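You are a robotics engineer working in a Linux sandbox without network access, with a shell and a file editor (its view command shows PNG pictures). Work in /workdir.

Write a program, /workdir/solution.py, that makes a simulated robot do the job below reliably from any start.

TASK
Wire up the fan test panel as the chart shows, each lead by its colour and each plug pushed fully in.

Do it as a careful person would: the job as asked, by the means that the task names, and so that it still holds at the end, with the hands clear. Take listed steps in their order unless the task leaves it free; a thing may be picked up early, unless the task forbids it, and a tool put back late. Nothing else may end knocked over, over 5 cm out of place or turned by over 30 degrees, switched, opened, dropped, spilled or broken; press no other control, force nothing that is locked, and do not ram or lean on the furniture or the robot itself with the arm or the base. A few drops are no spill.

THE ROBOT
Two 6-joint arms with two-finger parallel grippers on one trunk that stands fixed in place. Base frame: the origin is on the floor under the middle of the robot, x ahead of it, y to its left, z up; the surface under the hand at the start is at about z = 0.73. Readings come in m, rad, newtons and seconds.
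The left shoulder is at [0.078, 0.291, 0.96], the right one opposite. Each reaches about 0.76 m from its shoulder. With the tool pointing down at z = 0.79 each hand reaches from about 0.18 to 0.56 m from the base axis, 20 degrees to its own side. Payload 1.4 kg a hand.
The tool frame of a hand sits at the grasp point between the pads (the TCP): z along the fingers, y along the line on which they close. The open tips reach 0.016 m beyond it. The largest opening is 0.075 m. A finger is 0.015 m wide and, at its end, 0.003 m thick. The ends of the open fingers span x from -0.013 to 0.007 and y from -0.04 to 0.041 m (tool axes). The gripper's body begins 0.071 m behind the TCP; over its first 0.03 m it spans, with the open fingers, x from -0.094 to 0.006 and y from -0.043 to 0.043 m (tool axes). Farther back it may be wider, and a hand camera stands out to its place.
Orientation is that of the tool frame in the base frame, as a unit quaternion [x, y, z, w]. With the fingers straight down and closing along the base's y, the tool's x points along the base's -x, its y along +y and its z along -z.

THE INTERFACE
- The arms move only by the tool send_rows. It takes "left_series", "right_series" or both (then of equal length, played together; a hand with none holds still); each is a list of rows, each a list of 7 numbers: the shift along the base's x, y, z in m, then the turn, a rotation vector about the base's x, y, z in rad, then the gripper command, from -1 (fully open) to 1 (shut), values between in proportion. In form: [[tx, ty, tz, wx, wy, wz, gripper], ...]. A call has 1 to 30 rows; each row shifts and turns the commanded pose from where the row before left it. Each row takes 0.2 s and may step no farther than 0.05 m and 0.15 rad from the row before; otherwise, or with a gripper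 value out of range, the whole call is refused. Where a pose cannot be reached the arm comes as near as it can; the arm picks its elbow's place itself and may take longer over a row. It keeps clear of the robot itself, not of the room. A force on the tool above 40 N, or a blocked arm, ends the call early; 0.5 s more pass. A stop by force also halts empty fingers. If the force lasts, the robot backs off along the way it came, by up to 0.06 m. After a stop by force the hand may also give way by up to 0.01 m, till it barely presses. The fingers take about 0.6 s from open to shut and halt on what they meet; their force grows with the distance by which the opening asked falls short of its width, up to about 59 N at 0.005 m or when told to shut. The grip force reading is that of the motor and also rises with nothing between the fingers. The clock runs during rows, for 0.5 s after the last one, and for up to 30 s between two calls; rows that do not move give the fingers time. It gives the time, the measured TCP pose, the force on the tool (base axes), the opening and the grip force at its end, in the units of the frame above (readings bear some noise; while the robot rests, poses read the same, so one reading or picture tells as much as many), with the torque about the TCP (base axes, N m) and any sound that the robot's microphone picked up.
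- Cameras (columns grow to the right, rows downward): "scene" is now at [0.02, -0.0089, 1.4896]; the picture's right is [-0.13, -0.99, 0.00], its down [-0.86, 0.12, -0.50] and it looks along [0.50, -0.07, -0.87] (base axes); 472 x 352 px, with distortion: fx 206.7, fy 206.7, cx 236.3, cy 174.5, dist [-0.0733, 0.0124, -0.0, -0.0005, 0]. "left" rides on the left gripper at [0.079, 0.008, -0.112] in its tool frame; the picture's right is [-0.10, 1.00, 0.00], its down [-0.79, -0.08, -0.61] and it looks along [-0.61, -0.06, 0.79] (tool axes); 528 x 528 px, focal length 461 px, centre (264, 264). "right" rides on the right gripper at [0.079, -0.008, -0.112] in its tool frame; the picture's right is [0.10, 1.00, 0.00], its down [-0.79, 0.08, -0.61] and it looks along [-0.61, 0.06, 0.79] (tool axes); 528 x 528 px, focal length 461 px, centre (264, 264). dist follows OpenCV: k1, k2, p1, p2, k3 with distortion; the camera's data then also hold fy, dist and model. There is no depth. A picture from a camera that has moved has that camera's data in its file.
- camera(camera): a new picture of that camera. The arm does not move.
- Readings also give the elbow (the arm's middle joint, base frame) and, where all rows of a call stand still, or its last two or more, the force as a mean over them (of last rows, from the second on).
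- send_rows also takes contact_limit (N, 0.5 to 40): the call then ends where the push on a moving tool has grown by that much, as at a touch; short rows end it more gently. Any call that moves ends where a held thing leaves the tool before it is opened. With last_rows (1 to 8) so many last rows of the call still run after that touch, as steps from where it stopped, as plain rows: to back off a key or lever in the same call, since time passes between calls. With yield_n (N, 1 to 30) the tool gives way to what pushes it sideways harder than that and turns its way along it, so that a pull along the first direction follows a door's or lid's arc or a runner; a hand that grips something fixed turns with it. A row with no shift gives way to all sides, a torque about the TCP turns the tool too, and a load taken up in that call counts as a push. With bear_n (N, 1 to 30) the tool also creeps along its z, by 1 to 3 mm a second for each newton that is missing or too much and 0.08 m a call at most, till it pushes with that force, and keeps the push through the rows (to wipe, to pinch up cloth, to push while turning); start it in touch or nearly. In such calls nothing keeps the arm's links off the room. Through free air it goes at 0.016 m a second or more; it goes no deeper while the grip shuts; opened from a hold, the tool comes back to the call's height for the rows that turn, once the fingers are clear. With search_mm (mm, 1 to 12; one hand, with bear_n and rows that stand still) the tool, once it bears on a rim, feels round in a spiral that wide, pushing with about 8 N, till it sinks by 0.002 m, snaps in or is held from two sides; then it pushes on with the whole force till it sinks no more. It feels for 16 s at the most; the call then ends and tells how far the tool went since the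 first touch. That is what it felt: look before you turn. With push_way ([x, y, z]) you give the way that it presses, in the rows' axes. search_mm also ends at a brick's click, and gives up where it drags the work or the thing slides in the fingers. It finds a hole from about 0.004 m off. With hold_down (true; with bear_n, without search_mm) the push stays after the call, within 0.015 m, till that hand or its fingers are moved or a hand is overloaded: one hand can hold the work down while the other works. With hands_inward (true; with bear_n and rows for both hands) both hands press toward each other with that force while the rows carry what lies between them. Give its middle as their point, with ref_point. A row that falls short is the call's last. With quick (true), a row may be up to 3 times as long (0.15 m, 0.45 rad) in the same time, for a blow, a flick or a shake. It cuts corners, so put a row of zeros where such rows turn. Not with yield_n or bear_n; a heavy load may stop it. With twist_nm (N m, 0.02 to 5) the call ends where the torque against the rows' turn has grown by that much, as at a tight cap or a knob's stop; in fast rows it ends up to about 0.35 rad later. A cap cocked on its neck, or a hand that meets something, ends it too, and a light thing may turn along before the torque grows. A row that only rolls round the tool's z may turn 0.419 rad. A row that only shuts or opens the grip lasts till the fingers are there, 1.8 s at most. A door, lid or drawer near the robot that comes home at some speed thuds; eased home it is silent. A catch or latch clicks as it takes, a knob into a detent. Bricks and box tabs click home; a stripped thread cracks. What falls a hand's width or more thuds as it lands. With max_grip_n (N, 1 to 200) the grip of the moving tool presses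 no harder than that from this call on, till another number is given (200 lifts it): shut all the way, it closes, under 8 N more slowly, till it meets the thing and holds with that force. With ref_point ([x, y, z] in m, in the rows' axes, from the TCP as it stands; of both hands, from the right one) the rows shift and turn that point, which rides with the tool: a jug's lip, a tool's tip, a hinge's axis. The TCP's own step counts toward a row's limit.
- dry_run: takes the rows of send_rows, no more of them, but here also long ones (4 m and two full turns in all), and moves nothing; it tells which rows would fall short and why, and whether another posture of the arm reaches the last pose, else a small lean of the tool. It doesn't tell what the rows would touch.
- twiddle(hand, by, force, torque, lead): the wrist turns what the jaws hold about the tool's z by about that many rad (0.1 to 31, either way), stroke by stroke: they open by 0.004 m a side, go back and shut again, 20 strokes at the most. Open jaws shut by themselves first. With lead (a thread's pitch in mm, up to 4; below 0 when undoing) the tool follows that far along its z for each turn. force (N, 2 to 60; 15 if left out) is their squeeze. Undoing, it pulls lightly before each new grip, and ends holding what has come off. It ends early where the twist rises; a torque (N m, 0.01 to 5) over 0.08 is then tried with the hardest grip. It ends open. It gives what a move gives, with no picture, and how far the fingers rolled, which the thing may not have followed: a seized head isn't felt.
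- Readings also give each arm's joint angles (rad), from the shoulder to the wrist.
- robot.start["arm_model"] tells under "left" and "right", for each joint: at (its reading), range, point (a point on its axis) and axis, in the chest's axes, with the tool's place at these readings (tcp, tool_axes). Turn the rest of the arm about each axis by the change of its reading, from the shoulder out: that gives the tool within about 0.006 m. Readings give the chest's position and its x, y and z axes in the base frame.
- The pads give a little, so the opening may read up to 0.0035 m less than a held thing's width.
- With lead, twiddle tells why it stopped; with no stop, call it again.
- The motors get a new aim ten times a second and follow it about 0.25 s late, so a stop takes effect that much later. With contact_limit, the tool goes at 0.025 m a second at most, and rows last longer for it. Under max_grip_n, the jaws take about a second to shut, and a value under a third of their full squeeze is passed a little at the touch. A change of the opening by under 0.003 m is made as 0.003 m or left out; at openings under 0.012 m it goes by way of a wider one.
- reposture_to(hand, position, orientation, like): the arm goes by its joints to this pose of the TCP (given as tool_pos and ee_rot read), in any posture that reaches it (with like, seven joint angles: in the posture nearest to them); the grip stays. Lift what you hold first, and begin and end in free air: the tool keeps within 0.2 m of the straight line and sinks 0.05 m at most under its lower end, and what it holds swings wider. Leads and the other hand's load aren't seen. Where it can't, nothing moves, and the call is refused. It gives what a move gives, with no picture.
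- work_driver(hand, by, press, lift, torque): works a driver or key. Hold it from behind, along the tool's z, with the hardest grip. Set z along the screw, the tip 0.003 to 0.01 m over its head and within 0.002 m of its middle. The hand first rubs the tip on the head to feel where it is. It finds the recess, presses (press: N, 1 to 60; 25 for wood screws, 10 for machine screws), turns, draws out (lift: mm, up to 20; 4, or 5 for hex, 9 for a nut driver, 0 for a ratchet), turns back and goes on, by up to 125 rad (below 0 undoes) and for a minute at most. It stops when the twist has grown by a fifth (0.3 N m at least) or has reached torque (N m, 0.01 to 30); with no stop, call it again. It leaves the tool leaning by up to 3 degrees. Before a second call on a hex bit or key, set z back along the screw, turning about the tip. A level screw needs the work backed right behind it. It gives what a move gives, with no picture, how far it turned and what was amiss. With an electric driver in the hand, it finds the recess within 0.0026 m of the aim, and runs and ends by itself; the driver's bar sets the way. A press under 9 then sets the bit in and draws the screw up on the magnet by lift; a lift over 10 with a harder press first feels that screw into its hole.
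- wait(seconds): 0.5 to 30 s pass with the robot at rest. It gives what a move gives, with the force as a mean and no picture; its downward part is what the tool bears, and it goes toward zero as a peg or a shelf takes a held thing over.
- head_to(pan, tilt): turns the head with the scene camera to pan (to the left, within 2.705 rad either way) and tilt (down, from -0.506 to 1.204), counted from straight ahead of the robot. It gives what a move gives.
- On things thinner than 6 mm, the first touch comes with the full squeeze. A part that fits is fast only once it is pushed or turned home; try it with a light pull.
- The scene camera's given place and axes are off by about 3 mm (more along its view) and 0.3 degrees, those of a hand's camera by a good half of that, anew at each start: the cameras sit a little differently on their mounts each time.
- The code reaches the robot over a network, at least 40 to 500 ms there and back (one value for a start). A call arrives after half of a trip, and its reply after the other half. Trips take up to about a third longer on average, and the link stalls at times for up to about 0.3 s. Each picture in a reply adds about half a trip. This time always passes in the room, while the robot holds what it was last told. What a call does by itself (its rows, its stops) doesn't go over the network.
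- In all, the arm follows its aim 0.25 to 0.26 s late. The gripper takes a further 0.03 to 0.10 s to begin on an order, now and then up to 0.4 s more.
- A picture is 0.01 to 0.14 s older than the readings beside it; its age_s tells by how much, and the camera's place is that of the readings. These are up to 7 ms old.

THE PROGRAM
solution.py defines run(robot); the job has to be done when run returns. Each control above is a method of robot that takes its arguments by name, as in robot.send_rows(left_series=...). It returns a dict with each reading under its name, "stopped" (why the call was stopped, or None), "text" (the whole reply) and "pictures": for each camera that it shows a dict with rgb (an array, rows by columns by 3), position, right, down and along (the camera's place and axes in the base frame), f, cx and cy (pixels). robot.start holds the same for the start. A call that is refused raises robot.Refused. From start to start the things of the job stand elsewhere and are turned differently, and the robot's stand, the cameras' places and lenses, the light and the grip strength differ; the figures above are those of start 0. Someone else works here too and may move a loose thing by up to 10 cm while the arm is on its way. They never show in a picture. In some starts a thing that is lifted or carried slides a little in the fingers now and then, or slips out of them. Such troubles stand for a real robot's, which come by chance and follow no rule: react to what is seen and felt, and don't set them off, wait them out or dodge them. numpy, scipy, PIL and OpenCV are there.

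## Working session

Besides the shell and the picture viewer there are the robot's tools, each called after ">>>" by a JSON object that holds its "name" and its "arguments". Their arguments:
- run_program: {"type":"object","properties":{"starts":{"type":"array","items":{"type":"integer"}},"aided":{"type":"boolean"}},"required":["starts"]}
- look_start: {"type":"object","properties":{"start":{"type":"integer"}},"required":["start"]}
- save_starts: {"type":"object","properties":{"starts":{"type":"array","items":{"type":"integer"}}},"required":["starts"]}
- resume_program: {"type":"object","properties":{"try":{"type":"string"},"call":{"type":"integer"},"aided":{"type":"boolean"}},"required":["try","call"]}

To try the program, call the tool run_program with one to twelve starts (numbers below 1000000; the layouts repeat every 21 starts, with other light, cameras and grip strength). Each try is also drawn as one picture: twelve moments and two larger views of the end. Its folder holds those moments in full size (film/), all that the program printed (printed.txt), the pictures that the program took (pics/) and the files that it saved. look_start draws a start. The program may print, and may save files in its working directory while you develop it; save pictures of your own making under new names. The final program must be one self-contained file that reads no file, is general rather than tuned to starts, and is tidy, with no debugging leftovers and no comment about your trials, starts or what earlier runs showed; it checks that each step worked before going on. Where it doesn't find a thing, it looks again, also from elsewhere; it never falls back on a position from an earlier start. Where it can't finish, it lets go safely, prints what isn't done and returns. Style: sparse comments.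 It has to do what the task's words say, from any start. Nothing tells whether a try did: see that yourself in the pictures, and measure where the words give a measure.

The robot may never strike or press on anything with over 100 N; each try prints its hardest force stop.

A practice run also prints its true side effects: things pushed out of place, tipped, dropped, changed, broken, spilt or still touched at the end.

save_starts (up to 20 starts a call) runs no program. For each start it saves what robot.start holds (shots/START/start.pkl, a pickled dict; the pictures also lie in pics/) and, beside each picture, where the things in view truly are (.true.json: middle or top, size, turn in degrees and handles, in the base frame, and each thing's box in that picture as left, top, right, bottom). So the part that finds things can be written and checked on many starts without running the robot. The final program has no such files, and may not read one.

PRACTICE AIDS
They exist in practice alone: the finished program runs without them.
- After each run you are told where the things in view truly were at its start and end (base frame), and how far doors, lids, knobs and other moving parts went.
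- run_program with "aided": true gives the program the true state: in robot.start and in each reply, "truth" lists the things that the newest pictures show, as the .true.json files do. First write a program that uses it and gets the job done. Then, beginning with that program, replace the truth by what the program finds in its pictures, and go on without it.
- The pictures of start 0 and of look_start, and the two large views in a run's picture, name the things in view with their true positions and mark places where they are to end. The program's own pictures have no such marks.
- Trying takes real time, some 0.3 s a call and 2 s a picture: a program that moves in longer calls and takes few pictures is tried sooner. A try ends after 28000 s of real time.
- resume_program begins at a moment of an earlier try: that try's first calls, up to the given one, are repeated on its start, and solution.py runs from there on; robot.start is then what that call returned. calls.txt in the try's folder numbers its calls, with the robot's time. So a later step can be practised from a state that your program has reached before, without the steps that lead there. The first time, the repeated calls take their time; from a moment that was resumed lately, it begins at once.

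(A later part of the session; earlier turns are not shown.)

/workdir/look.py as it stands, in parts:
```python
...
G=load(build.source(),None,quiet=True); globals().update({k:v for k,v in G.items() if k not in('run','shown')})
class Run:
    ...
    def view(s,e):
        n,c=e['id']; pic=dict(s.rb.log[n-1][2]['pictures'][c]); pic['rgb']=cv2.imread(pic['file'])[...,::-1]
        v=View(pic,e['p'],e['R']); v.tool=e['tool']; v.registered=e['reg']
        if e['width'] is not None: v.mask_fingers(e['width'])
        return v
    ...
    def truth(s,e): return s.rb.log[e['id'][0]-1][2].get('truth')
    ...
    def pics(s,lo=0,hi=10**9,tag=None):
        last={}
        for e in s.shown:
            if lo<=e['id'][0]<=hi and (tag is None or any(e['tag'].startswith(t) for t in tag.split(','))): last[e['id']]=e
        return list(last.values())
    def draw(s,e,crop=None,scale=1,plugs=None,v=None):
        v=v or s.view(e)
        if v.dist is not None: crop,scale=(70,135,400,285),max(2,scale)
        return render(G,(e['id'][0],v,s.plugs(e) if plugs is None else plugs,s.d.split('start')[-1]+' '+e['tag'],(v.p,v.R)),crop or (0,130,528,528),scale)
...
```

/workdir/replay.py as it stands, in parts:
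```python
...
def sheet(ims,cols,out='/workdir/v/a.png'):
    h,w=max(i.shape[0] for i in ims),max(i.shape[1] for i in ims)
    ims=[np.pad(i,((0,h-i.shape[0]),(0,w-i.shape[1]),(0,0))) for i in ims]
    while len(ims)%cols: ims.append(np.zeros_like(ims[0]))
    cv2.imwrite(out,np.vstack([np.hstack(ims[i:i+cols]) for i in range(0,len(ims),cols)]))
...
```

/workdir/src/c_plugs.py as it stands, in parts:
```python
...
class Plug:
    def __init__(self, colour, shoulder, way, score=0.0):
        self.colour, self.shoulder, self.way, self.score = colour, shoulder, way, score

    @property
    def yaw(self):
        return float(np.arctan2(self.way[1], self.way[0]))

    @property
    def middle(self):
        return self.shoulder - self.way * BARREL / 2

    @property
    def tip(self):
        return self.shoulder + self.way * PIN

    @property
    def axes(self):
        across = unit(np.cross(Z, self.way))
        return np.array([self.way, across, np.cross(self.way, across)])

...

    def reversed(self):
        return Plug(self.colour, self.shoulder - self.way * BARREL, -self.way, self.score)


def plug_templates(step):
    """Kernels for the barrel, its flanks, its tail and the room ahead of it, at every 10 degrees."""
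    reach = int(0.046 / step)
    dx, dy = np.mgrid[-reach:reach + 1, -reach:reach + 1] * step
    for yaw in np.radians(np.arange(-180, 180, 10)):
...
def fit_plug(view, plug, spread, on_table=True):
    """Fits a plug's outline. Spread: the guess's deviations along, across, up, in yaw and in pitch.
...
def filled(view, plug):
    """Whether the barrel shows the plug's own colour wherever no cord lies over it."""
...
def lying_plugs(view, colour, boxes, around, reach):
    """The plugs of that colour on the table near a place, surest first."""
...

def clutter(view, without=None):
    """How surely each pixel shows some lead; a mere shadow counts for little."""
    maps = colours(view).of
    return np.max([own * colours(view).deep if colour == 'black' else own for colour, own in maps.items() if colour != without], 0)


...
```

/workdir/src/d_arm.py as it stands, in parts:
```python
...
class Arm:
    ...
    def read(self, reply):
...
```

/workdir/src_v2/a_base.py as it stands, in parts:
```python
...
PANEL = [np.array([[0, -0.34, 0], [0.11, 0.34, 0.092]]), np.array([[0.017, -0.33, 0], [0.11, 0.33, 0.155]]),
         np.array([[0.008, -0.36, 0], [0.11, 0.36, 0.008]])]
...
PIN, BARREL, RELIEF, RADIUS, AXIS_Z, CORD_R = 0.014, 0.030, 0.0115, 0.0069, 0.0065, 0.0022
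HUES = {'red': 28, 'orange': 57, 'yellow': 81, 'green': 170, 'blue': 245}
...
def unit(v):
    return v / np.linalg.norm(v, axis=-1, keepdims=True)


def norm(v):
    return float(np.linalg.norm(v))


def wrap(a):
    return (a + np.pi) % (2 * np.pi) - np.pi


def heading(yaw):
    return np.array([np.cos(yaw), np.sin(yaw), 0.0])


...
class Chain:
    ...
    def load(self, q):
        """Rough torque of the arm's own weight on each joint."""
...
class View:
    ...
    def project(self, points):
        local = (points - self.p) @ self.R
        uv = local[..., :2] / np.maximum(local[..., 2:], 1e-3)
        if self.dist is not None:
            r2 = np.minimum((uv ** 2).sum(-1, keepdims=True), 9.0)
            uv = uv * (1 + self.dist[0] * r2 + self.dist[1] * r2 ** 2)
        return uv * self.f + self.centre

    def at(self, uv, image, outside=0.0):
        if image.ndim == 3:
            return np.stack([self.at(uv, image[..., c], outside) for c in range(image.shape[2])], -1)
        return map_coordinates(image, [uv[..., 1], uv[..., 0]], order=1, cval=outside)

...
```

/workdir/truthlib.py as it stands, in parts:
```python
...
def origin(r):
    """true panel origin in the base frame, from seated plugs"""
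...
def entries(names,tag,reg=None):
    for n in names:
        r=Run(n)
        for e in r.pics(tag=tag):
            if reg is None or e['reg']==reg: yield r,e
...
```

View /workdir/v/a.png

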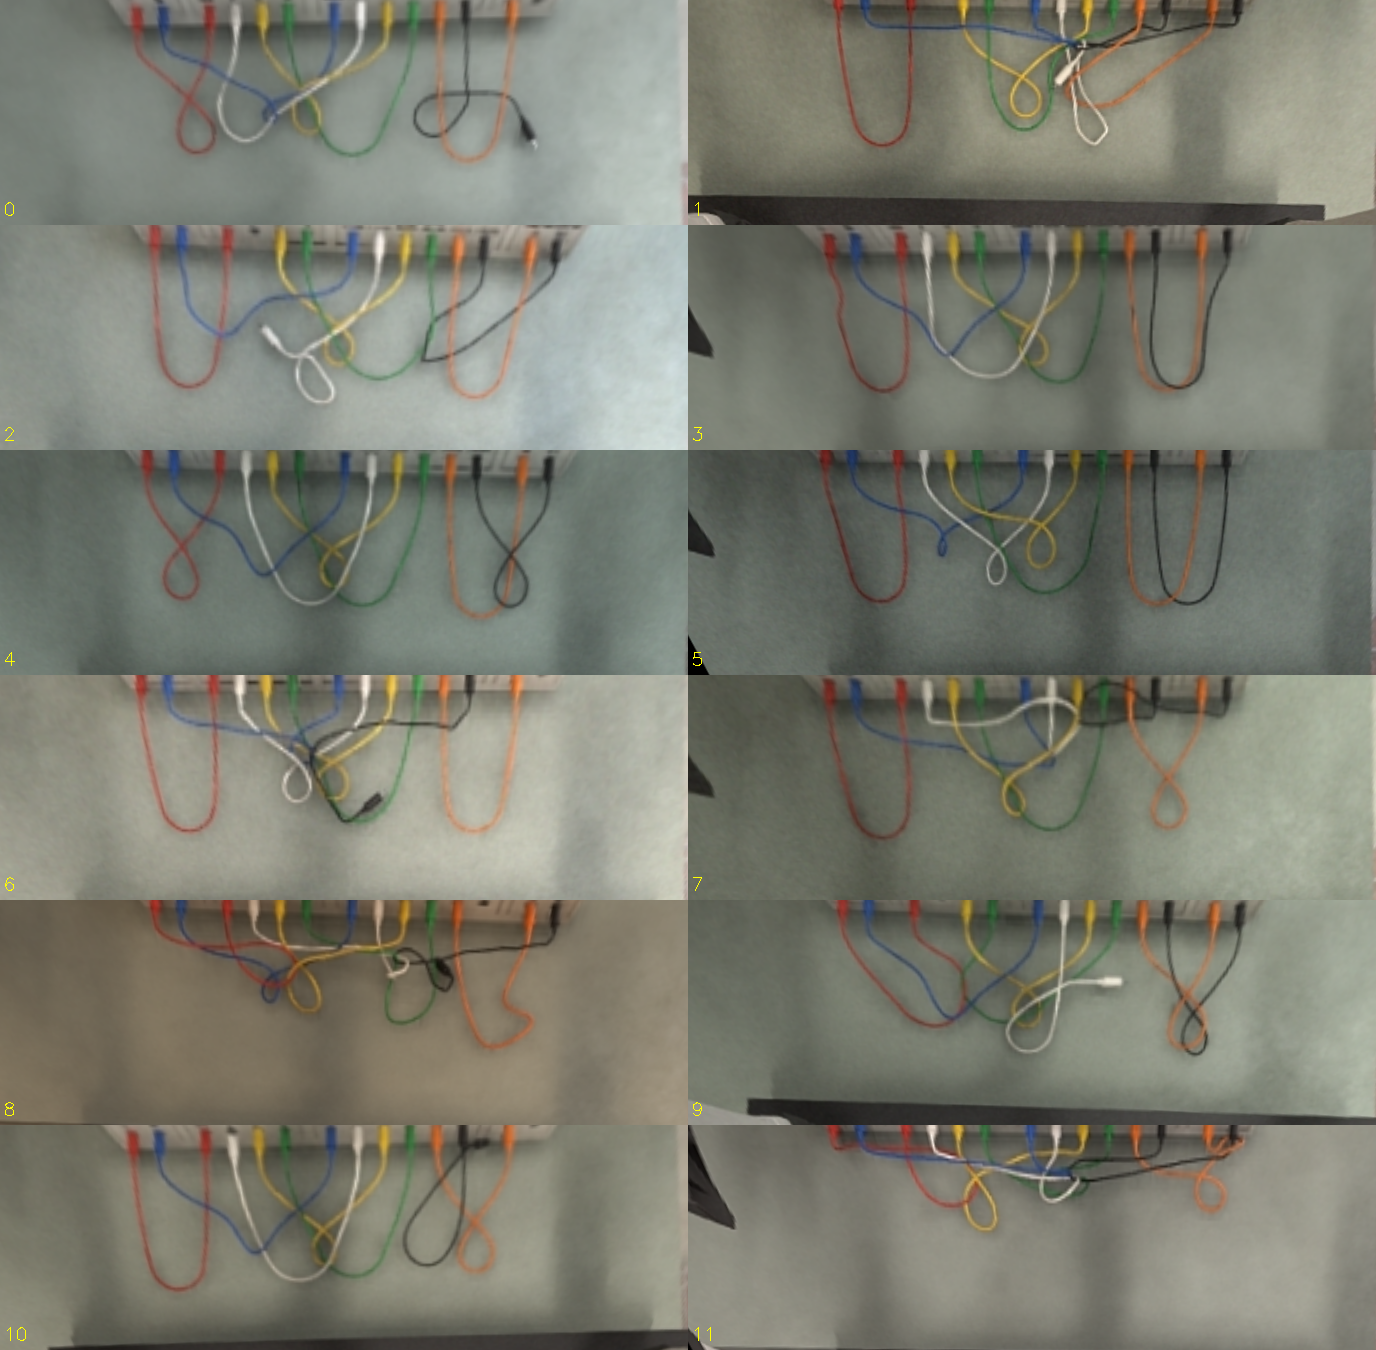

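```bash
cd /workdir && cat replay.py | head -70; cat > g50.py <<'E'
from truthlib import *
R14=[f'014_start{s}' for s in range(12)]
rows=[]
first=True
for r,e in entries(R14,'hover'):
    if e['tag']!='hover': continue
    T=[t for t in r.truth(e) or [] if 'plug' in t['name']]
    if not T: continue
    o=origin(r); p=e['tool'][0]
    t=min(T,key=lambda t:norm((np.array(t['centre'])-o-p)[:2]))
    if first: print(t); first=False
    c=np.array(t['centre'])-o
    rows.append((r.d[-7:],e['id'][0],t['name'].split()[0],round(c[2]*1000),t['tilt'],t['yaw'],len(e['plugs']) and round(e['plugs'][0][3],2)))
import collections
print(len(rows)); print(collections.Counter((z,) for _,_,_,z,*_ in rows))
print(sorted(collections.Counter(int(abs(x[4])//3*3) for x in rows).items()))
for x in rows:
    if x[3]>8 or abs(x[4])>8: print(*x,end=' | ')
E
python3 g50.py
```

```text
import pickle,glob,sys,os,build,numpy as np,cv2
np.set_printoptions(suppress=True,linewidth=200,precision=2)
class End(BaseException): pass
class Fake:
    class Refused(Exception): pass
    def __init__(s,d,upto=10**9):
        s.start,s.log=pickle.load(open(d+'/log.pkl','rb')); s.n=0; s.upto=upto
        files={c:[f for f in sorted(glob.glob(f'{d}/pics/*_{c}.png'),key=lambda f:int(os.path.basename(f).split('_')[0])) if not os.path.basename(f).startswith('000_')] for c in ('left','right','scene')}
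        for name,k,r in s.log:
            if isinstance(r,dict):
                for c,p in r['pictures'].items(): p['file']=files[c].pop(0)
    def __getattr__(s,name):
        def call(**k):
            if s.n>=min(len(s.log),s.upto) or s.log[s.n][0]!=name: print('replay ends at',s.n,name); raise End
            r=s.log[s.n][2]; s.n+=1
            if isinstance(r,str): raise s.Refused(r)
            return {**r,'pictures':{c:{**p,'rgb':cv2.imread(p['file'])[...,::-1].copy()} for c,p in r['pictures'].items()}}
        return call
def fmt(*a): return ' '.join(np.array2string(np.asarray(x),precision=2,suppress_small=True,max_line_width=200) if isinstance(x,np.ndarray) else '%.3f'%x if isinstance(x,float) else str(x) for x in a)
def load(src,robot,quiet=False,keep=False):
    G={'shown':[]}
    exec(compile(src,'sol','exec'),G)
    G['note']=(lambda *a:None) if quiet else lambda *a:print('#%d'%robot.n,fmt(*a))
    def show(view,*plugs,tag=''):
        if keep: G['shown'].append((robot.n,view,[p for p in plugs if p is not None],tag,(view.p,view.R)))
    G['show']=show
    return G
def render(G,item,crop=None,scale=2):
    n,v,plugs,tag,(v.p,v.R)=item
    hand=v.dist is None; H,W=v.grey.shape
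    im=v.rgb[...,::-1].astype(np.uint8); im=cv2.resize(im[::-1,::-1] if hand else im,None,fx=scale,fy=scale,interpolation=cv2.INTER_CUBIC)
    px=lambda u:tuple(np.round((((np.array([W,H])-.5-u) if hand else u+.5)*scale-.5)).clip(-9999,9999).astype(int).tolist())
    for pl in plugs:
        pts,_=G['plug_outline'](v,pl)
        for u in v.project(pl.points(pts)): cv2.circle(im,px(u),0 if scale<3 else 1,(255,0,255),-1)
        cv2.circle(im,px(v.project(pl.shoulder+pl.way*.014)),2,(255,255,0),-1)
    for k in range(14): cv2.drawMarker(im,px(v.project(G['socket'](k))),(0,255,0),0,5)
    if crop: im=im[crop[1]*scale:crop[3]*scale,crop[0]*scale:crop[2]*scale].copy()
    cv2.putText(im,f'#{n} {tag}'+('' if v.registered or not hand else ' UNREG'),(5,18),0,.6,(0,255,255),2)
    return im
def sheet(ims,cols,out='/workdir/v/a.png'):
    h,w=max(i.shape[0] for i in ims),max(i.shape[1] for i in ims)
    ims=[np.pad(i,((0,h-i.shape[0]),(0,w-i.shape[1]),(0,0))) for i in ims]
    while len(ims)%cols: ims.append(np.zeros_like(ims[0]))
    cv2.imwrite(out,np.vstack([np.hstack(ims[i:i+cols]) for i in range(0,len(ims),cols)]))
def replay(d,upto=10**9,own=False,extra=(),quiet=False):
    rb=Fake(d,upto)
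    src=open(d+'/solution.py').read().split('import pickle as _pickle')[0] if own else build.source(extra)
    G=load(src,rb,quiet)
    try: G['run'](rb)
    except End: pass
    return G,rb
{'name': 'black test plug', 'centre': [0.476, 0.041, 0.736], 'size': [0.013, 0.013, 0.055], 'yaw': -87.0, 'tilt': 90, 'foot_top_z': [0.73, 0.743]}
349
Counter({(6,): 166, (7,): 78, (8,): 26, (9,): 22, (10,): 22, (42,): 16, (11,): 11, (12,): 5, (15,): 1, (17,): 1, (14,): 1})
[(63, 1), (66, 6), (69, 6), (72, 4), (75, 18), (78, 13), (81, 17), (84, 22), (87, 29), (90, 224), (93, 2), (96, 3), (99, 2), (102, 1), (108, 1)]
_start0 19 black 6 90 -87.0 0.92 | _start0 36 black 6 90 -74.0 0.97 | _start0 53 white 6 90 -62.0 0.92 | _start0 69 green 6 90 -112.0 0.95 | _start0 83 green 6 90 -103.0 1.0 | _start0 104 green 6 90 -42.0 0.98 | _start0 132 red 6 90 65.0 1.0 | _start0 164 red 7 90 177.0 1.0 | _start0 187 white 6 90 -47.0 0.86 | _start0 216 white 7 90 -167.0 0.75 | _start0 230 white 6 90 -110.0 0.82 | _start0 266 black 7 87 -164.0 0.7 | _start0 278 blue 6 90 -169.0 0.71 | _start0 286 blue 6 90 -169.0 0.77 | _start0 294 blue 6 90 -168.0 0.91 | _start0 319 black 7 89 -146.0 0.98 | _start0 420 black 7 86 -164.0 0.88 | _start0 432 black 8 84 -176.0 0.78 | _start0 444 blue 6 90 -177.0 0.82 | _start0 458 black 7 89 -154.0 0.92 | _start0 464 black 7 89 -154.0 0.92 | _start0 488 black 6 90 125.0 1.0 | _start0 562 black 8 87 18.0 0.92 | _start0 568 black 8 87 18.0 0.92 | _start0 591 black 7 89 7.0 0.85 | _start0 599 black 7 89 7.0 1.0 | _start0 628 black 6 90 8.0 1.0 | _start0 670 yellow 7 88 -131.0 1.0 | _start0 699 yellow 6 90 -39.0 1.0 | _start0 731 yellow 7 88 -98.0 0.98 | _start0 772 blue 7 87 -180.0 0.98 | _start0 798 black 6 90 9.0 0.9 | _start0 822 black 7 90 5.0 0.72 | _start0 824 black 7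 90 5.0 0.73 | _start0 922 black 9 79 -60.0 0.22 | _start1 19 black 6 90 -82.0 1.0 | _start1 36 green 6 90 -87.0 1.0 | _start1 49 white 6 90 -89.0 1.0 | _start1 100 white 10 72 -43.0 0.13 | _start1 106 white 10 72 -43.0 0.34 | _start1 175 white 10 74 -44.0 0.11 | _start1 181 white 10 74 -44.0 0.12 | _start1 202 yellow 6 90 -73.0 1.0 | _start1 228 yellow 6 90 -34.0 1.0 | _start1 323 yellow 10 76 -148.0 0.67 | _start1 325 yellow 10 76 -148.0 0.67 | _start1 327 yellow 10 76 -148.0 0.73 | _start1 366 black 6 90 62.0 0.95 | _start1 381 green 6 90 -92.0 0.98 | _start1 407 green 7 90 -16.0 1.0 | _start1 442 red 6 90 -80.0 1.0 | _start1 467 red 6 90 -85.0 1.0 | _start1 498 green 42 89 -90.0 0.98 | _start1 522 black 6 90 28.0 0.98 | _start1 538 yellow 42 90 -90.0 1.0 | _start1 581 black 7 90 -167.0 0.99 | _start1 593 black 7 90 -137.0 0.94 | _start1 619 black 6 90 151.0 0.98 | _start1 634 black 7 90 -136.0 0.97 | _start1 661 black 42 90 -91.0 1.0 | _start1 687 black 42 90 -91.0 1.0 | _start1 723 black 42 91 -91.0 1.0 | _start1 784 white 7 88 -4.0 0.32 | _start1 858 white 9 79 40.0 0.19 | _start1 868 white 10 77 95.0 0.53 | _start1 876 white 9 77 91.0 0.29 | _start1 884 white 10 77 81.0 0.59 | _start1 916 white 11 69 91.0 0.14 | _start1 1060 white 11 69 78.0 0.57 | _start1 1068 white 12 65 83.0 0.59 | _start1 1078 white 12 68 81.0 0.51 | _start1 1080 white 12 68 90.0 0.57 | _start1 1088 white 12 67 78.0 0.63 | _start1 1184 white 11 69 75.0 0.67 | _start2 17 red 6 90 -94.0 1.0 | _start2 34 red 6 90 -87.0 1.0 | _start2 55 black 6 90 -110.0 0.89 | _start2 72 black 6 90 -79.0 1.0 | _start2 90 green 6 90 -67.0 1.0 | _start2 106 green 6 90 -93.0 0.97 | _start2 122 white 6 90 94.0 0.98 | _start2 296 yellow 6 90 -108.0 1.0 | _start2 325 yellow 6 90 -29.0 1.0 | _start2 364 green 7 88 -11.0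 1.0 | _start2 378 green 6 90 -48.0 1.0 | _start2 418 green 9 81 -97.0 0.82 | _start2 456 black 7 90 -169.0 1.0 | _start2 486 black 6 90 162.0 0.95 | _start2 524 green 42 90 -90.0 0.87 | _start2 556 black 6 90 163.0 1.0 | _start2 568 black 6 90 163.0 0.98 | _start2 594 black 11 68 -42.0 0.3 | _start2 620 black 11 69 21.0 0.52 | _start2 701 black 10 75 57.0 0.82 | _start2 745 black 8 85 20.0 0.98 | _start2 751 black 8 85 20.0 0.98 | _start2 772 black 7 90 102.0 1.0 | _start2 808 black 42 90 -165.0 0.98 | _start2 827 black 42 90 -175.0 0.98 | _start2 923 white 8 82 99.0 0.77 | _start2 929 white 9 81 103.0 0.66 | _start2 954 white 11 68 -105.0 0.27 | _start2 960 white 11 68 -105.0 0.18 | _start2 1017 white 8 84 -173.0 0.95 | _start2 1019 white 8 84 -173.0 0.88 | _start2 1037 white 8 83 178.0 0.95 | _start2 1039 white 8 83 178.0 0.97 | _start2 1057 white 9 80 145.0 0.69 | _start2 1059 white 9 80 145.0 0.74 | _start2 1109 white 9 82 111.0 0.7 | _start2 1115 white 9 82 111.0 0.83 | _start2 1140 white 8 84 157.0 0.98 | _start3 19 black 6 90 -100.0 0.69 | _start3 55 black 6 90 98.0 0.82 | _start3 74 white 6 90 -73.0 0.92 | _start3 87 green 6 90 -99.0 0.97 | _start3 111 green 6 90 -44.0 0.98 | _start3 144 red 6 90 -97.0 1.0 | _start3 162 red 6 90 -97.0 1.0 | _start3 236 yellow 7 90 -23.0 1.0 | _start3 249 yellow 7 90 -88.0 0.98 | _start3 273 yellow 6 90 -26.0 1.0 | _start3 309 white 6 90 -61.0 1.0 | _start3 334 white 7 88 -155.0 0.66 | _start3 340 white 7 88 -155.0 0.69 | _start3 362 white 8 83 168.0 0.63 | _start3 368 white 8 83 168.0 0.59 | _start3 416 white 6 90 -82.0 1.0 | _start3 442 black 8 86 60.0 1.0 | _start3 479 black 8 85 20.0 0.77 | _start3 529 black 6 90 113.0 1.0 | _start3 554 black 6 90 113.0 1.0 | _start3 626 black 8 86 83.0 0.93 | _start3 656 black 6 90 171.0 1.0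 | _start4 19 black 6 90 -112.0 0.87 | _start4 36 black 6 90 -69.0 1.0 | _start4 53 white 6 90 -85.0 1.0 | _start4 67 green 6 90 -103.0 0.98 | _start4 90 green 6 90 -49.0 0.97 | _start4 146 yellow 7 88 -101.0 1.0 | _start4 169 yellow 6 90 -27.0 1.0 | _start4 273 red 6 90 111.0 1.0 | _start4 295 red 6 90 20.0 0.98 | _start4 322 white 7 89 -79.0 1.0 | _start4 367 white 6 90 -43.0 0.89 | _start4 392 black 15 99 154.0 0.97 | _start4 417 black 12 98 152.0 0.9 | _start4 448 black 6 90 165.0 0.98 | _start4 462 black 11 96 137.0 1.0 | _start4 488 black 7 88 110.0 0.97 | _start4 508 black 9 98 146.0 0.44 | _start4 616 black 6 90 -95.0 0.92 | _start4 659 black 9 81 -24.0 0.39 | _start5 19 yellow 6 90 -98.0 1.0 | _start5 35 green 6 90 -90.0 0.95 | _start5 63 red 8 84 -86.0 1.0 | _start5 94 red 6 90 -151.0 0.98 | _start5 116 green 6 90 -125.0 0.98 | _start5 132 black 6 90 -96.0 0.69 | _start5 148 black 6 90 -45.0 0.97 | _start5 161 black 8 85 -101.0 1.0 | _start5 193 black 7 87 -104.0 0.98 | _start5 232 black 7 87 -104.0 1.0 | _start5 263 black 6 90 93.0 1.0 | _start5 339 black 6 90 126.0 0.92 | _start5 424 white 6 90 -60.0 0.98 | _start5 444 white 6 90 -102.0 0.98 | _start5 472 black 42 90 90.0 1.0 | _start5 501 black 42 90 90.0 1.0 | _start5 526 green 6 90 -87.0 0.98 | _start5 582 green 8 94 -75.0 0.97 | _start5 629 yellow 7 89 -105.0 0.97 | _start5 654 yellow 6 90 124.0 1.0 | _start6 20 black 6 90 -83.0 0.92 | _start6 57 green 6 90 -70.0 1.0 | _start6 71 white 6 90 109.0 0.97 | _start6 108 black 6 90 -86.0 0.95 | _start6 135 white 17 108 115.0 0.22 | _start6 173 white 6 90 151.0 1.0 | _start6 198 green 6 90 -77.0 1.0 | _start6 224 green 8 85 -15.0 0.98 | _start6 262 green 6 90 -118.0 0.74 | _start6 314 red 6 90 -60.0 1.0 | _start6 333 red 6 90 -128.0 1.0 | _start6 359 yellow 6 90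 -123.0 1.0 | _start6 381 yellow 6 90 -37.0 1.0 | _start6 408 black 6 90 -98.0 1.0 | _start6 439 black 7 86 -105.0 0.79 | _start6 441 black 7 86 -105.0 0.74 | _start6 486 black 7 90 -138.0 0.95 | _start6 492 black 7 90 -138.0 0.97 | _start6 515 black 7 92 -116.0 0.76 | _start6 538 black 7 90 -117.0 0.83 | _start6 544 black 7 90 -117.0 0.77 | _start6 586 black 7 90 -113.0 0.98 | _start6 615 black 7 90 -113.0 1.0 | _start6 793 black 6 90 -125.0 0.87 | _start6 815 black 9 80 -166.0 0.73 | _start6 855 black 7 90 -129.0 0.87 | _start6 865 black 7 90 -129.0 0.89 | _start6 915 black 7 90 -129.0 0.38 | _start6 953 black 7 91 -133.0 0.33 | _start6 1017 black 7 93 -141.0 0.81 | _start6 1072 black 42 90 101.0 0.22 | _start7 32 red 7 86 -83.0 1.0 | _start7 53 red 6 90 -76.0 0.98 | _start7 80 black 6 90 -94.0 0.92 | _start7 95 black 6 90 -86.0 0.92 | _start7 97 black 6 90 -86.0 0.97 | _start7 111 white 6 90 -90.0 0.84 | _start7 119 white 6 90 -90.0 0.89 | _start7 140 green 6 90 -122.0 0.97 | _start7 168 green 6 90 -48.0 1.0 | _start7 190 white 6 90 -82.0 0.92 | _start7 208 black 7 86 -130.0 0.45 | _start7 214 black 7 86 -130.0 0.42 | _start7 238 white 9 80 -154.0 0.49 | _start7 244 white 9 80 -154.0 0.57 | _start7 264 white 7 89 -107.0 0.95 | _start7 293 black 7 87 5.0 1.0 | _start7 317 black 6 90 6.0 1.0 | _start7 349 black 7 90 -1.0 0.97 | _start7 367 black 7 90 14.0 0.99 | _start7 379 black 7 90 30.0 0.98 | _start7 432 black 9 80 -48.0 0.77 | _start7 434 black 9 80 -48.0 0.4 | _start7 472 black 42 90 89.0 1.0 | _start7 494 black 42 91 89.0 1.0 | _start7 518 yellow 6 90 -100.0 0.98 | _start7 542 yellow 6 90 -39.0 1.0 | _start8 21 red 6 90 -109.0 1.0 | _start8 38 red 6 90 -109.0 1.0 | _start8 66 black 6 90 -72.0 0.95 | _start8 82 black 6 90 -51.0 0.97 | _start8 98 white 6 90 -80.0 0.98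 | _start8 111 green 6 90 -70.0 1.0 | _start8 132 green 6 90 -51.0 0.97 | _start8 159 white 9 80 -110.0 0.49 | _start8 195 white 6 90 -79.0 1.0 | _start8 201 white 6 90 -79.0 1.0 | _start8 224 white 9 78 -39.0 0.58 | _start8 272 black 7 88 179.0 1.0 | _start8 344 black 7 88 178.0 0.98 | _start8 374 black 7 88 178.0 0.97 | _start8 389 black 8 85 -144.0 0.94 | _start8 395 black 8 85 -144.0 0.93 | _start8 418 black 7 90 -126.0 0.89 | _start8 424 black 7 90 -126.0 0.87 | _start8 481 black 7 90 -131.0 0.9 | _start8 489 yellow 6 90 -64.0 1.0 | _start8 497 yellow 6 90 -64.0 1.0 | _start8 519 yellow 6 90 -26.0 1.0 | _start8 588 black 7 90 -131.0 1.0 | _start8 612 black 7 90 -131.0 0.98 | _start8 650 black 7 90 -131.0 0.89 | _start8 711 black 8 82 22.0 0.65 | _start8 782 black 7 90 -163.0 1.0 | _start8 850 black 10 83 -168.0 0.96 | _start8 897 black 11 100 -58.0 0.34 | _start8 903 black 11 71 -71.0 0.33 | _start8 909 black 11 71 -71.0 0.13 | _start8 961 black 7 90 -95.0 0.79 | _start8 963 black 7 90 -95.0 0.68 | _start8 969 black 14 104 -89.0 0.29 | _start8 975 black 7 90 -95.0 0.85 | _start8 977 black 7 90 -95.0 0.66 | _start8 1003 black 6 90 -109.0 0.56 | _start8 1009 black 7 90 -69.0 0.95 | _start9 19 black 6 90 -106.0 0.9 | _start9 35 black 6 90 -94.0 1.0 | _start9 53 white 6 90 -105.0 0.97 | _start9 67 green 6 90 -125.0 0.95 | _start9 97 green 6 90 -74.0 0.95 | _start9 119 yellow 6 90 -91.0 1.0 | _start9 145 yellow 6 90 -41.0 1.0 | _start9 172 red 6 90 -41.0 1.0 | _start9 200 red 6 90 -4.0 1.0 | _start9 219 white 7 91 -105.0 1.0 | _start9 254 white 8 82 -154.0 0.54 | _start9 288 white 10 76 -166.0 0.52 | _start9 294 white 10 76 -166.0 0.47 | _start9 312 black 6 90 148.0 1.0 | _start9 338 black 6 90 40.0 0.97 | _start9 364 black 6 90 150.0 0.97 | _start9 392 black 6 90 40.0 1.0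 | _start9 413 black 6 90 40.0 1.0 | _start9 438 black 6 90 37.0 0.92 | _start9 462 black 6 90 -177.0 1.0 | _start9 555 white 10 75 -173.0 0.36 | _start9 561 white 10 75 -173.0 0.22 | _start9 628 white 10 76 -170.0 0.32 | _start9 634 white 10 76 -171.0 0.3 | _start9 721 white 10 75 -171.0 0.27 | _start9 727 white 10 76 -171.0 0.26 | _start9 796 white 10 75 -171.0 0.31 | _start9 802 white 10 75 -171.0 0.3 | _start9 808 white 10 75 -171.0 0 | start10 19 black 6 90 -86.0 0.97 | start10 34 black 7 87 -63.0 0.98 | start10 50 white 6 90 -91.0 0.98 | start10 63 green 6 90 -85.0 0.98 | start10 84 green 6 90 -49.0 1.0 | start10 104 yellow 6 90 -104.0 1.0 | start10 128 yellow 6 90 -45.0 1.0 | start10 158 red 6 90 -54.0 1.0 | start10 178 red 6 90 -81.0 1.0 | start10 202 white 6 90 -88.0 0.98 | start10 241 white 9 81 -157.0 0.48 | start10 290 white 9 78 -96.0 0.63 | start10 320 green 42 90 -90.0 1.0 | start10 343 black 6 90 -62.0 1.0 | start10 372 black 8 81 -90.0 0.98 | start10 399 black 8 81 -90.0 1.0 | start10 431 black 6 90 -62.0 0.78 | start10 529 black 42 90 -90.0 0.23 | start10 994 black 42 90 -90.0 0.23 | start11 19 black 6 90 -70.0 0.44 | start11 21 black 6 90 -70.0 0.42 | start11 39 black 6 90 -53.0 0.94 | start11 41 black 6 90 -53.0 0.98 | start11 43 black 6 90 -53.0 0.98 | start11 61 white 6 90 -76.0 1.0 | start11 76 white 6 90 -76.0 0.98 | start11 89 green 6 90 -37.0 0.98 | start11 111 green 6 90 -41.0 0.98 | start11 144 red 6 90 -98.0 1.0 | start11 167 red 6 90 -95.0 1.0 | start11 186 yellow 7 90 -61.0 1.0 | start11 216 yellow 6 90 -23.0 1.0 | start11 283 white 9 80 -86.0 0.37 | start11 312 white 7 86 -60.0 0.65 | start11 318 white 7 86 -60.0 0.65 | start11 363 white 7 90 -100.0 0.95 | start11 392 black 6 90 25.0 0.95 | start11 419 black 6 90 8.0 1.0 | start11 450 black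 6 90 8.0 1.0 | start11 466 black 6 90 8.0 0.92 | start11 472 black 6 90 8.0 0.94 | start11 493 black 6 90 41.0 0.9 | start11 500 black 6 90 41.0 0.93 | start11 521 black 6 90 48.0 0.87 | start11 527 black 6 90 48.0 0.89 | start11 550 black 6 90 55.0 0.79 | start11 558 black 6 90 55.0 1.0 | start11 589 black 6 90 55.0 0.97 | start11 691 black 7 90 61.0 0.72 | start11 701 black 7 90 61.0 0.72 | start11 708 black 7 87 -51.0 0.97 | start11 736 black 9 82 97.0 0.71 | 
```

```bash
cd /workdir && cp -r src src_v3 && cat > g51.py <<'E'
"""builds a test set: (overview entry, hover entry, colour, true plug)"""
from truthlib import *
import re
R14=[f'014_start{s}' for s in range(12)]
cases=[]
for n in R14:
    r=Run(n); o=origin(r); last=None; seen=set()
    for e in r.pics(tag='lying,hover'):
        if e['tag'].startswith('lying'): last=e; fresh=True; continue
        if e['tag']!='hover' or not fresh: continue
        fresh=False; colour=last['tag'].split()[1]
        T=[t for t in r.truth(e) or [] if t['name'].startswith(colour+' test plug')]
        p,R=e['tool']; aim=p+unit(R[:,2]*[1,1,0]+R[:,0]*[-1,-1,0])*.018
        if not T: continue
        t=min(T,key=lambda t:norm((np.array(t['centre'])-o-aim)[:2])); c=np.array(t['centre'])-o
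        if norm((c-aim)[:2])>.03 or c[2]>.03: print('far',n,e['id'],colour,c*1000,aim*1000); continue
        fw=unit(-R[:,0]*[1,1,0]); h=heading(np.radians(t['yaw']+90)); th=np.radians(90-t['tilt'])
        way=h*np.cos(th)-Z*np.sin(th)
        if way@fw<0: way=-way
        key=(colour,*np.round(c*300))
        if key in seen: continue
        seen.add(key)
        cases.append((n,last['id'][0],e['id'][0],colour,c+way*.01375,way))
pickle.dump(cases,open('v/cases.pkl','wb')); print(len(cases))
import collections; print(collections.Counter((c[3],abs(c[5][2])>.1) for c in cases))
E
python3 g51.py | tail -22
```

```text
far 014_start0 (319, 'right') blue [-165. -206.    6.] [ -77.74 -147.15   41.17]
far 014_start0 (922, 'right') black [-186. -300.    9.] [  17.37 -563.22   37.4 ]
far 014_start1 (916, 'left') white [-100.  -28.   11.] [-146.8   -88.56   37.13]
far 014_start6 (953, 'right') black [-179.  -51.    7.] [-136.91   46.04   37.84]
far 014_start6 (1072, 'right') black [ -14. -194.   42.] [  18.6  -561.9    36.12]
far 014_start10 (529, 'right') black [ -14. -195.   42.] [  30.47 -563.3    36.68]
far 014_start10 (994, 'right') black [ -14. -195.   42.] [  30.3  -563.25   39.47]
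233
Counter({('black', np.False_): 68, ('white', np.False_): 32, ('green', np.False_): 32, ('white', np.True_): 29, ('yellow', np.False_): 27, ('red', np.False_): 23, ('black', np.True_): 13, ('blue', np.False_): 6, ('yellow', np.True_): 1, ('green', np.True_): 1, ('red', np.True_): 1})
```

```bash
cd /workdir && cat > g52.py <<'E'
from truthlib import *
from multiprocessing import Pool
cases=pickle.load(open('v/cases.pkl','rb'))
runs={}
def err(f,t): return np.r_[(f.middle-t.middle)@t.axes.T*1000,np.degrees(wrap(f.yaw-t.yaw)),np.degrees(np.arcsin(f.way[2])-np.arcsin(t.way[2]))]
def one(c):
    n,a,b,colour,sh,way=c
    if n not in runs: runs.clear(); runs[n]=Run(n)
    r=runs[n]; t=Plug(colour,sh,way); va=r.view([e for e in r.shown if e['id'][0]==a][-1]); vb=r.view(r.at(b))
    ps=lying_plugs(va,colour,PANEL,t.middle,0.06)
    p=min(ps,key=lambda p:norm(p.middle-t.middle),default=None)
    if p is None or norm(p.middle-t.middle)>.02: return c,None,None,None,None,None
    f=G['refit'](vb,p) if 'refit' in G else fit_plug(vb,p,[0.003 if vb.registered else 0.005,0.004,0.0007,0.1,0.02])
    if 'refit' not in G and f and (f.score<(0.45 if colour in HUES else 0.2) or not filled(vb,f)): f=None
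    return c,err(p,t),p.score,f and err(f,t),f and f.score,(p.shoulder,p.way,f and f.shoulder,f and f.way)
if __name__=='__main__':
    res=Pool(2).map(one,cases,chunksize=10); pickle.dump(res,open('v/res52.pkl','wb'))
    for name,sel in (('hue',lambda c:c[3] in HUES),('black flat',lambda c:c[3]=='black' and abs(c[5][2])<.1),('black tilt',lambda c:c[3]=='black' and abs(c[5][2])>=.1),('white flat',lambda c:c[3]=='white' and abs(c[5][2])<.1),('white tilt',lambda c:c[3]=='white' and abs(c[5][2])>=.1)):
        R=[x for x in res if sel(x[0])]; A=np.array([x[1] for x in R if x[1] is not None]); B=np.array([x[3] for x in R if x[3] is not None])
        bad=(abs(B)>[6,2.5,4,7,8]).any(1)
        print(name,len(R),'found',len(A),'rms',np.sqrt((A**2).mean(0)).round(1),'| hover',len(B),'bad',bad.sum(),'mean',B.mean(0).round(1),'sd',B.std(0).round(1))
E
time python3 g52.py
```

```text
hue 91 found 91 rms [1.2 1.2 0.7 0.9 2. ] | hover 90 bad 3 mean [ 0.1  0.2  0.6 -0.2  0.2] sd [1.6 0.9 0.8 0.5 1. ]
black flat 68 found 67 rms [ 1.5  2.9  0.6 22.4  1.3] | hover 48 bad 6 mean [ 1.1 -0.3  0.1  4.3 -0.1] sd [ 2.2  1.7  0.6 26.1  1. ]
black tilt 13 found 13 rms [ 1.7  2.   3.9 37.8 13.4] | hover 10 bad 10 mean [ 2.   0.8 -2.9 -2.8 -2.4] sd [ 2.9  2.5  0.8 40.8 12.9]
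white flat 32 found 32 rms [ 0.8  0.4  0.5 16.1  0.9] | hover 28 bad 1 mean [-0.6  0.1  0.6 -0.8  0.4] sd [0.9 0.5 0.5 3.7 0.5]
white tilt 29 found 29 rms [ 2.4  1.8  3.9 21.3 14. ] | hover 10 bad 10 mean [ 4.9  0.9 -2.7  0.5  5.2] sd [ 4.   2.2  1.5 16.9 11.1]
real	1m55.457s
user	3m40.091s
sys	0m6.812s
```

```bash
cd /workdir && python3 - <<'E'
s=open('src/c_plugs.py').read()
s=s.replace('''    def reversed(self):
        return Plug(self.colour, self.shoulder - self.way * BARREL, -self.way, self.score)
''','''    def reversed(self):
        return Plug(self.colour, self.shoulder - self.way * BARREL, -self.way, self.score)

    def resting(self, tilt):
        """The plug on the table with its tail raised by this angle."""
        way = heading(self.yaw) * np.cos(tilt) - Z * np.sin(tilt)
        return Plug(self.colour, np.r_[self.middle[:2], AXIS_Z + abs(way[2]) * BARREL / 2] + way * BARREL / 2, way, self.score)
''')
s=s.replace('''    @property
    def middle(self):
        return self.shoulder - self.way * BARREL / 2
''','''    @property
    def tilt(self):
        return float(-np.arcsin(self.way[2]))

    @property
    def middle(self):
        return self.shoulder - self.way * BARREL / 2
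''')
s=s.replace('''def clutter(view''','''def refit(view, plug):
    """The lying plug as a close view from behind shows it, or None. Its springy cord may hold its tail up."""
    fits = []
    for tilt in (0.0, 0.15, 0.3, 0.42, -0.15):
        fit = fit_plug(view, plug.resting(tilt), [0.003 if view.registered else 0.005, 0.004, 0.0007, 0.1, 0.04 if tilt else 0.02])
        if fit and (fit.score > 0.7 or fit.score > 0.4 and filled(view, fit)):
            fits.append(fit)
            if fit.score > 0.9:
                break
    return max(fits, key=lambda fit: fit.score - 0.3 * abs(fit.tilt), default=None)


def clutter(view''')
open('src/c_plugs.py','w').write(s)
E
time python3 g52.py; cat > g53.py <<'E'
from truthlib import *
res=pickle.load(open('v/res52.pkl','rb'))
k=0
for c,a,sa,b,sb,_ in res:
    if a is None or b is None or (abs(b)>[6,2.5,4,7,8]).any():
        print(k,c[0][4:],c[1],c[2],c[3],'tilt',round(np.degrees(-np.arcsin(c[5][2]))),'z',round(c[4][2]*1000),a is not None and a.round(),sa and round(sa,2),b is not None and b.round(),sb and round(sb,2)); k+=1
E
python3 g53.py
```

```text
hue 91 found 91 rms [1.2 1.2 0.7 0.9 2. ] | hover 91 bad 3 mean [-0.1  0.2  0.7 -0.2  0.1] sd [1.4 0.9 0.8 0.5 1.2]
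black flat 68 found 67 rms [ 1.5  2.9  0.6 22.4  1.3] | hover 67 bad 8 mean [ 1.1 -0.3  0.1  3.2 -0.4] sd [ 1.9  1.6  1.  22.1  3.1]
black tilt 13 found 13 rms [ 1.7  2.   3.9 37.8 13.4] | hover 12 bad 10 mean [ 1.4 -0.  -0.8 -4.7 -9.4] sd [ 1.8  1.5  1.2 39.  15.6]
white flat 32 found 32 rms [ 0.8  0.4  0.5 16.1  0.9] | hover 31 bad 3 mean [-0.4  0.1  0.9  2.8 -1.4] sd [ 0.9  0.5  0.9 15.5  5.1]
white tilt 29 found 29 rms [ 2.4  1.8  3.9 21.3 14. ] | hover 27 bad 20 mean [ 1.7 -0.1 -0.  -9.2 -4.1] sd [ 2.8  2.   1.9 22.8  7.3]
0 start0 212 216 white tilt 0 z 7 [ 0. -0. -0.  0.  0.] 1.0 [  1.  -1.   3.   2. -16.] 0.86
1 start0 818 822 black tilt 0 z 7 [   3.    1.   -1. -180.   -0.] 0.89 [  3.   1.  -1. 180.   0.] 1.0
2 start1 98 100 white tilt 18 z 6 [ 3. -1. -3.  7. 18.] 0.89 False None
3 start1 404 407 green tilt 0 z 7 [ 0. -0. -1.  1.  1.] 0.97 [ 3.  4. -1.  0.  0.] 1.0
4 start1 780 784 white tilt 2 z 7 [ -3.  -1.  -1. -23.   2.] 0.96 False None
5 start1 852 858 white tilt 11 z 6 [ -4.   4.  -4. -18.  11.] 0.7 [  0.   2.   1. -20.  -6.] 0.69
6 start1 862 868 white tilt 13 z 7 [  0.   4.  -4. -69.  13.] 0.9 [  3.  -0.  -1. -78.   4.] 0.71
7 start1 1054 1060 white tilt 21 z 6 [ -3.   0.  -6. -37.  21.] 0.97 [  1.   1.   0. -46.  -1.] 0.92
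8 start1 1064 1068 white tilt 25 z 6 [ -1.   1.  -7. -40.  25.] 0.95 [  3.  -0.  -1. -48.   2.] 0.81
9 start1 1072 1078 white tilt 22 z 7 [ -2.  -0.  -7. -34.  22.] 0.99 [  1.   1.  -1. -45.  -0.] 0.86
10 start1 1084 1088 white tilt 23 z 7 [ -0.  -0.  -6. -27.  23.] 0.97 [  2.  -1.  -0. -34.   0.] 0.84
11 start1 1178 1184 white tilt 21 z 6 [ -2.  -1.  -6. -23.  21.] 1.0 [  0.   0.   0. -30.  -1.] 0.9
12 start2 566 568 black tilt 0 z 6 [ 0. -1.  0. 34. -0.] 1.0 [ 1. -1.  1. 34.  0.] 0.98
13 start2 592 594 black tilt 22 z 6 [  3.   1.  -4. -58.  22.] 0.54 [  2.   2.   0. -56.  -0.] 1.0
14 start2 618 620 black tilt -21 z 16 [ -1.   3.  -4. -10. -21.] 1.0 [ -1.  -2.   1.  -9. -46.] 0.88
15 start2 699 701 black tilt -15 z 14 [  1.   1.  -4.  13. -15.] 1.0 [  2.   1.  -2.  14. -27.] 0.92
16 start2 921 923 white tilt -8 z 10 [ 2. -0. -2.  2. -8.] 1.0 [ -1.   0.   1.  -0. -16.] 0.95
17 start2 927 929 white tilt -9 z 11 [ 1. -1. -3.  4. -9.] 1.0 [  1.  -0.  -0.  -1. -18.] 0.75
18 start2 952 954 white tilt 22 z 6 [ 3. -0. -4.  4. 22.] 0.87 False None
19 start2 1012 1017 white tilt -6 z 9 [-1. -2. -1.  5. -6.] 1.0 [ 9.  2. -2.  1. -6.] 0.95
20 start2 1032 1037 white tilt -7 z 10 [-1. -2. -1. 12. -7.] 1.0 [ 8.  3. -2.  7. -8.] 0.95
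21 start2 1052 1057 white tilt -10 z 11 [  0.  -3.  -3.  36. -10.] 0.86 [  4.   5.  -1.  29. -17.] 1.0
22 start2 1107 1109 white tilt -8 z 11 [ 1. -0. -3. 17. -8.] 1.0 [  3.  -0.   0.  14. -15.] 0.91
23 start2 1113 1115 white tilt -8 z 11 [ 1. -1. -3. 18. -8.] 1.0 [ -2.  -0.   1.  15. -16.] 1.0
24 start2 1136 1140 white tilt -6 z 9 [-0. -0. -1. 13. -6.] 1.0 [-2. -0. -1. 10. -6.] 0.98
25 start3 332 334 white tilt 2 z 7 [ 0.  1. -1. -0.  2.] 1.0 [  1.   1.   4.  -2. -14.] 0.54
26 start3 360 362 white tilt 7 z 6 [ 0.  2. -2. -2.  7.] 1.0 [  2.   0.   5.  -3. -12.] 0.92
27 start4 506 508 black tilt 8 z 7 [ 0. -2. -3. -3.  8.] 0.98 [-0.  0. -1.  0. 16.] 1.0
28 start6 133 135 white tilt 18 z 13 [ 9. -3. -8.  0. 18.] 0.94 [ 7. -2. -6. -2. 10.] 0.56
29 start6 357 359 yellow tilt 0 z 6 [-5. -1.  0.  0. -0.] 1.0 [ 2. -4.  1. -1. -1.] 1.0
30 start6 379 381 yellow tilt 0 z 6 [-3.  3.  0. -1. -0.] 1.0 [-3.  3.  1. -1. -1.] 1.0
31 start6 813 815 black tilt 10 z 7 [ 2.  2. -2. 22. 10.] 1.0 [ 3.  1.  0. 27.  1.] 0.82
32 start6 1015 1017 black tilt 3 z 6 False None False None
33 start7 206 208 white tilt 12 z 6 [ 2.  3. -3. -6. 12.] 0.95 [  1.  -1.   4.  -6. -10.] 0.73
34 start7 430 432 black tilt -10 z 11 [ -1.   2.  -2.   3. -10.] 1.0 [  6.   0.  -2.   9. -18.] 1.0
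35 start8 369 374 black tilt 2 z 7 [-1. -0. -0. -1.  2.] 1.0 [ 5. -3.  0. -0.  2.] 0.97
36 start8 709 711 black tilt -8 z 10 [ 0. -1. -2. 77. -8.] 0.68 [  1.  -0.   1.  78. -17.] 0.83
37 start8 846 850 black tilt -7 z 12 [  1.  -1.  -4. -81.  -7.] 1.0 [  2.  -4.  -3. -81.  -7.] 0.92
38 start8 893 897 black tilt -10 z 13 [  0.  -1.  -4. -44. -10.] 0.91 [  2.  -0.  -2. -41.  -0.] 0.76
39 start8 967 969 black tilt -14 z 17 [  2.   5.  -8.   0. -14.] 0.92 False None
40 start8 1001 1003 black tilt 0 z 6 [-0. -0.  0. -0. -0.] 0.92 [ -1.   3.   6.   2. -23.] 0.64
41 start9 252 254 white tilt 8 z 6 [ 1.  2. -2. -7.  8.] 0.98 [-3. -6.  1. -1.  0.] 0.8
42 start9 460 462 black tilt 0 z 6 [-1.  1.  1.  1.  0.] 0.48 [2. 3. 1. 0. 0.] 1.0
43 start9 553 555 white tilt 15 z 6 [ 2.  1. -3. -9. 15.] 0.99 [ 2. -5.  1. -3. -1.] 0.8
44 start11 15 19 black tilt 0 z 6 [ 11. -14.   0.   1.  -0.] 1.0 [11. -6.  3.  1.  7.] 1.0
45 start11 35 39 black tilt 0 z 6 [  2. -18.   0.   2.  -0.] 1.0 [ 2. -8.  0.  2.  0.] 0.94
46 start11 310 312 white tilt -4 z 8 [ 2. -1. -1. 88. -4.] 1.0 [  3.   1.   3.  88. -21.] 0.56
47 start11 463 466 black tilt 0 z 6 [ 1. -0.  0.  0.  0.] 0.99 [ 4. -4.  0. -1. -0.] 0.9
48 start11 734 736 black tilt -8 z 11 [ 2.  0. -3.  4. -8.] 0.88 [  1.   0.  -1.   2. -16.] 0.78
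real	2m3.651s
user	3m57.:00s
sys	0m5.973s
```

```bash
cd /workdir && python3 - <<'E'
s=open('g51.py').read()
s=s.replace("""        way=h*np.cos(th)-Z*np.sin(th)
        if way@fw<0: way=-way
""","""        if h@fw<0: h=-h
        if abs(th)>.03 or h@fw<.9: h=fw
        way=h*np.cos(th)-Z*np.sin(th)
""")
open('g51.py','w').write(s)
s=open('g52.py').read()
s=s.replace("(abs(B)>[6,2.5,4,7,8])","(abs(B)>[6,4.5,4,12,8])")
open('g52.py','w').write(s)
s=open('g53.py').read()
s=s.replace("[6,2.5,4,7,8]","[6,4.5,4,12,8]")
open('g53.py','w').write(s)
E
python3 g51.py | tail -2; python3 g52.py; python3 g53.py
```

```text
233
Counter({('black', np.False_): 68, ('white', np.False_): 32, ('green', np.False_): 32, ('white', np.True_): 29, ('yellow', np.False_): 27, ('red', np.False_): 23, ('black', np.True_): 13, ('blue', np.False_): 6, ('yellow', np.True_): 1, ('green', np.True_): 1, ('red', np.True_): 1})
hue 91 found 91 rms [1.2 1.2 0.8 0.6 2. ] | hover 91 bad 0 mean [-0.1  0.2  0.7 -0.1  0.1] sd [1.4 0.9 0.7 1.  0.9]
black flat 68 found 67 rms [ 1.5  2.9  0.6 22.   1.2] | hover 67 bad 4 mean [ 1.1 -0.3  0.1  2.6  0.1] sd [ 1.9  1.6  1.  21.8  3.1]
black tilt 13 found 12 rms [ 1.8  1.9  4.1 51.3 13.7] | hover 10 bad 2 mean [  1.8   0.2  -0.8 -16.    2.6] sd [ 2.5  1.1  1.  54.4  5.5]
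white flat 32 found 32 rms [0.7 0.6 0.5 0.3 0.9] | hover 31 bad 3 mean [-0.4  0.   0.9 -0.1 -1.2] sd [0.8 0.5 0.9 0.6 4.3]
white tilt 29 found 29 rms [ 1.9  1.8  4.2  0.6 14. ] | hover 27 bad 7 mean [ 1.8 -0.1 -0.1 -3.2 -0.6] sd [2.8 1.7 2.2 4.4 6.7]
0 start0 212 216 white tilt 0 z 7 [ 0. -0. -0.  0.  0.] 1.0 [  1.  -1.   3.   2. -16.] 0.86
1 start0 818 822 black tilt 0 z 7 [   3.    1.   -1. -180.   -0.] 0.89 [  3.   1.  -1. 180.   0.] 1.0
2 start1 98 100 white tilt 18 z 6 [ 3. -1. -4.  0. 18.] 0.87 False None
3 start1 780 784 white tilt 2 z 7 [-2. -2. -1. -0.  2.] 0.96 False None
4 start2 952 954 white tilt 22 z 6 [ 3. -1. -4. -1. 22.] 0.86 False None
5 start2 1012 1017 white tilt 6 z 7 [-1. -2. -2.  0.  6.] 1.0 [ 9.  1. -0. -4.  6.] 0.95
6 start2 1032 1037 white tilt 7 z 6 [-1. -2. -2.  1.  7.] 1.0 [ 9.  2. -0. -4.  6.] 0.95
7 start2 1052 1057 white tilt 10 z 7 [-1. -2. -3.  0. 10.] 0.87 [ 7.  2.  1. -6.  3.] 1.0
8 start3 332 334 white tilt 2 z 7 [ 0.  1. -1.  0.  2.] 1.0 [  1.   1.   4.  -2. -14.] 0.54
9 start3 360 362 white tilt 7 z 6 [ 0.  2. -2.  0.  7.] 1.0 [  1.   0.   5.  -1. -12.] 0.92
10 start6 133 135 white tilt -18 z 21 [  2.  -3. -11.  -0. -18.] 0.94 [  3.  -2.  -9.  -3. -26.] 0.56
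11 start6 1015 1017 black tilt -3 z 8 False None False None
12 start7 206 208 white tilt 12 z 6 [ 2.  3. -3. -0. 12.] 0.95 [  1.  -1.   4.  -0. -10.] 0.79
13 start7 430 432 black tilt 10 z 7 [-0.  3. -2. -1. 10.] 1.0 [ 6. -0.  0.  5.  2.] 1.0
14 start8 709 711 black tilt 8 z 6 [   1.    0.   -2. -178.    8.] 0.66 [   1.    0.    0. -179.   17.] 0.86
15 start8 901 903 black tilt 19 z 7 [ 2.  1. -5.  0. 19.] 0.74 False None
16 start8 967 969 black tilt -14 z 17 [  2.   5.  -8.  -0. -14.] 0.92 False None
17 start8 1001 1003 black tilt 0 z 6 [-0. -0.  0. -0. -0.] 0.92 [ -1.   3.   6.   2. -23.] 0.64
18 start9 252 254 white tilt 8 z 6 [ 0.  2. -2. -0.  8.] 0.98 [-3. -7.  1.  5.  0.] 0.83
19 start11 15 19 black tilt 0 z 6 [ 11. -14.   0.   1.  -0.] 1.0 [11. -6.  3.  1.  7.] 1.0
20 start11 35 39 black tilt 0 z 6 [  2. -18.   0.   2.  -0.] 1.0 [ 2. -8.  0.  2.  0.] 0.94
21 start11 310 312 white tilt 4 z 6 [ 1. -1. -1. -1.  4.] 1.0 [  2.  -1.   4.  -1. -13.] 0.56
22 start11 734 736 black tilt 8 z 7 False None False None
```

```bash
cd /workdir && cat > g54.py <<'E'
from truthlib import *
res=pickle.load(open('v/res52.pkl','rb'))
bad=[x for x in res if x[1] is None or x[3] is None or (abs(x[3])>[6,4.5,4,12,8]).any()]
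ims=[]
for k in map(int,sys.argv[1:]):
    c,a,sa,b,sb,fits=bad[k]; r=Run(c[0]); e=r.at(c[2]); v=r.view(e); t=Plug(c[3],c[4],c[5])
    u=528-v.project(t.middle); x,y=np.clip(u.astype(int),70,458); crop=(x-70,y-60,x+70,y+60)
    pl=[Plug(c[3],fits[2],fits[3])] if fits and fits[2] is not None else []
    e=dict(e,tag=f'{k}')
    ims+=[r.draw(e,crop,2,[],v),r.draw(e,crop,2,pl,v)]
sheet(ims,6)
E
python3 g54.py 0 2 3 4 8 9 12 15 17 21 5 18
```

```text
(no output)
```

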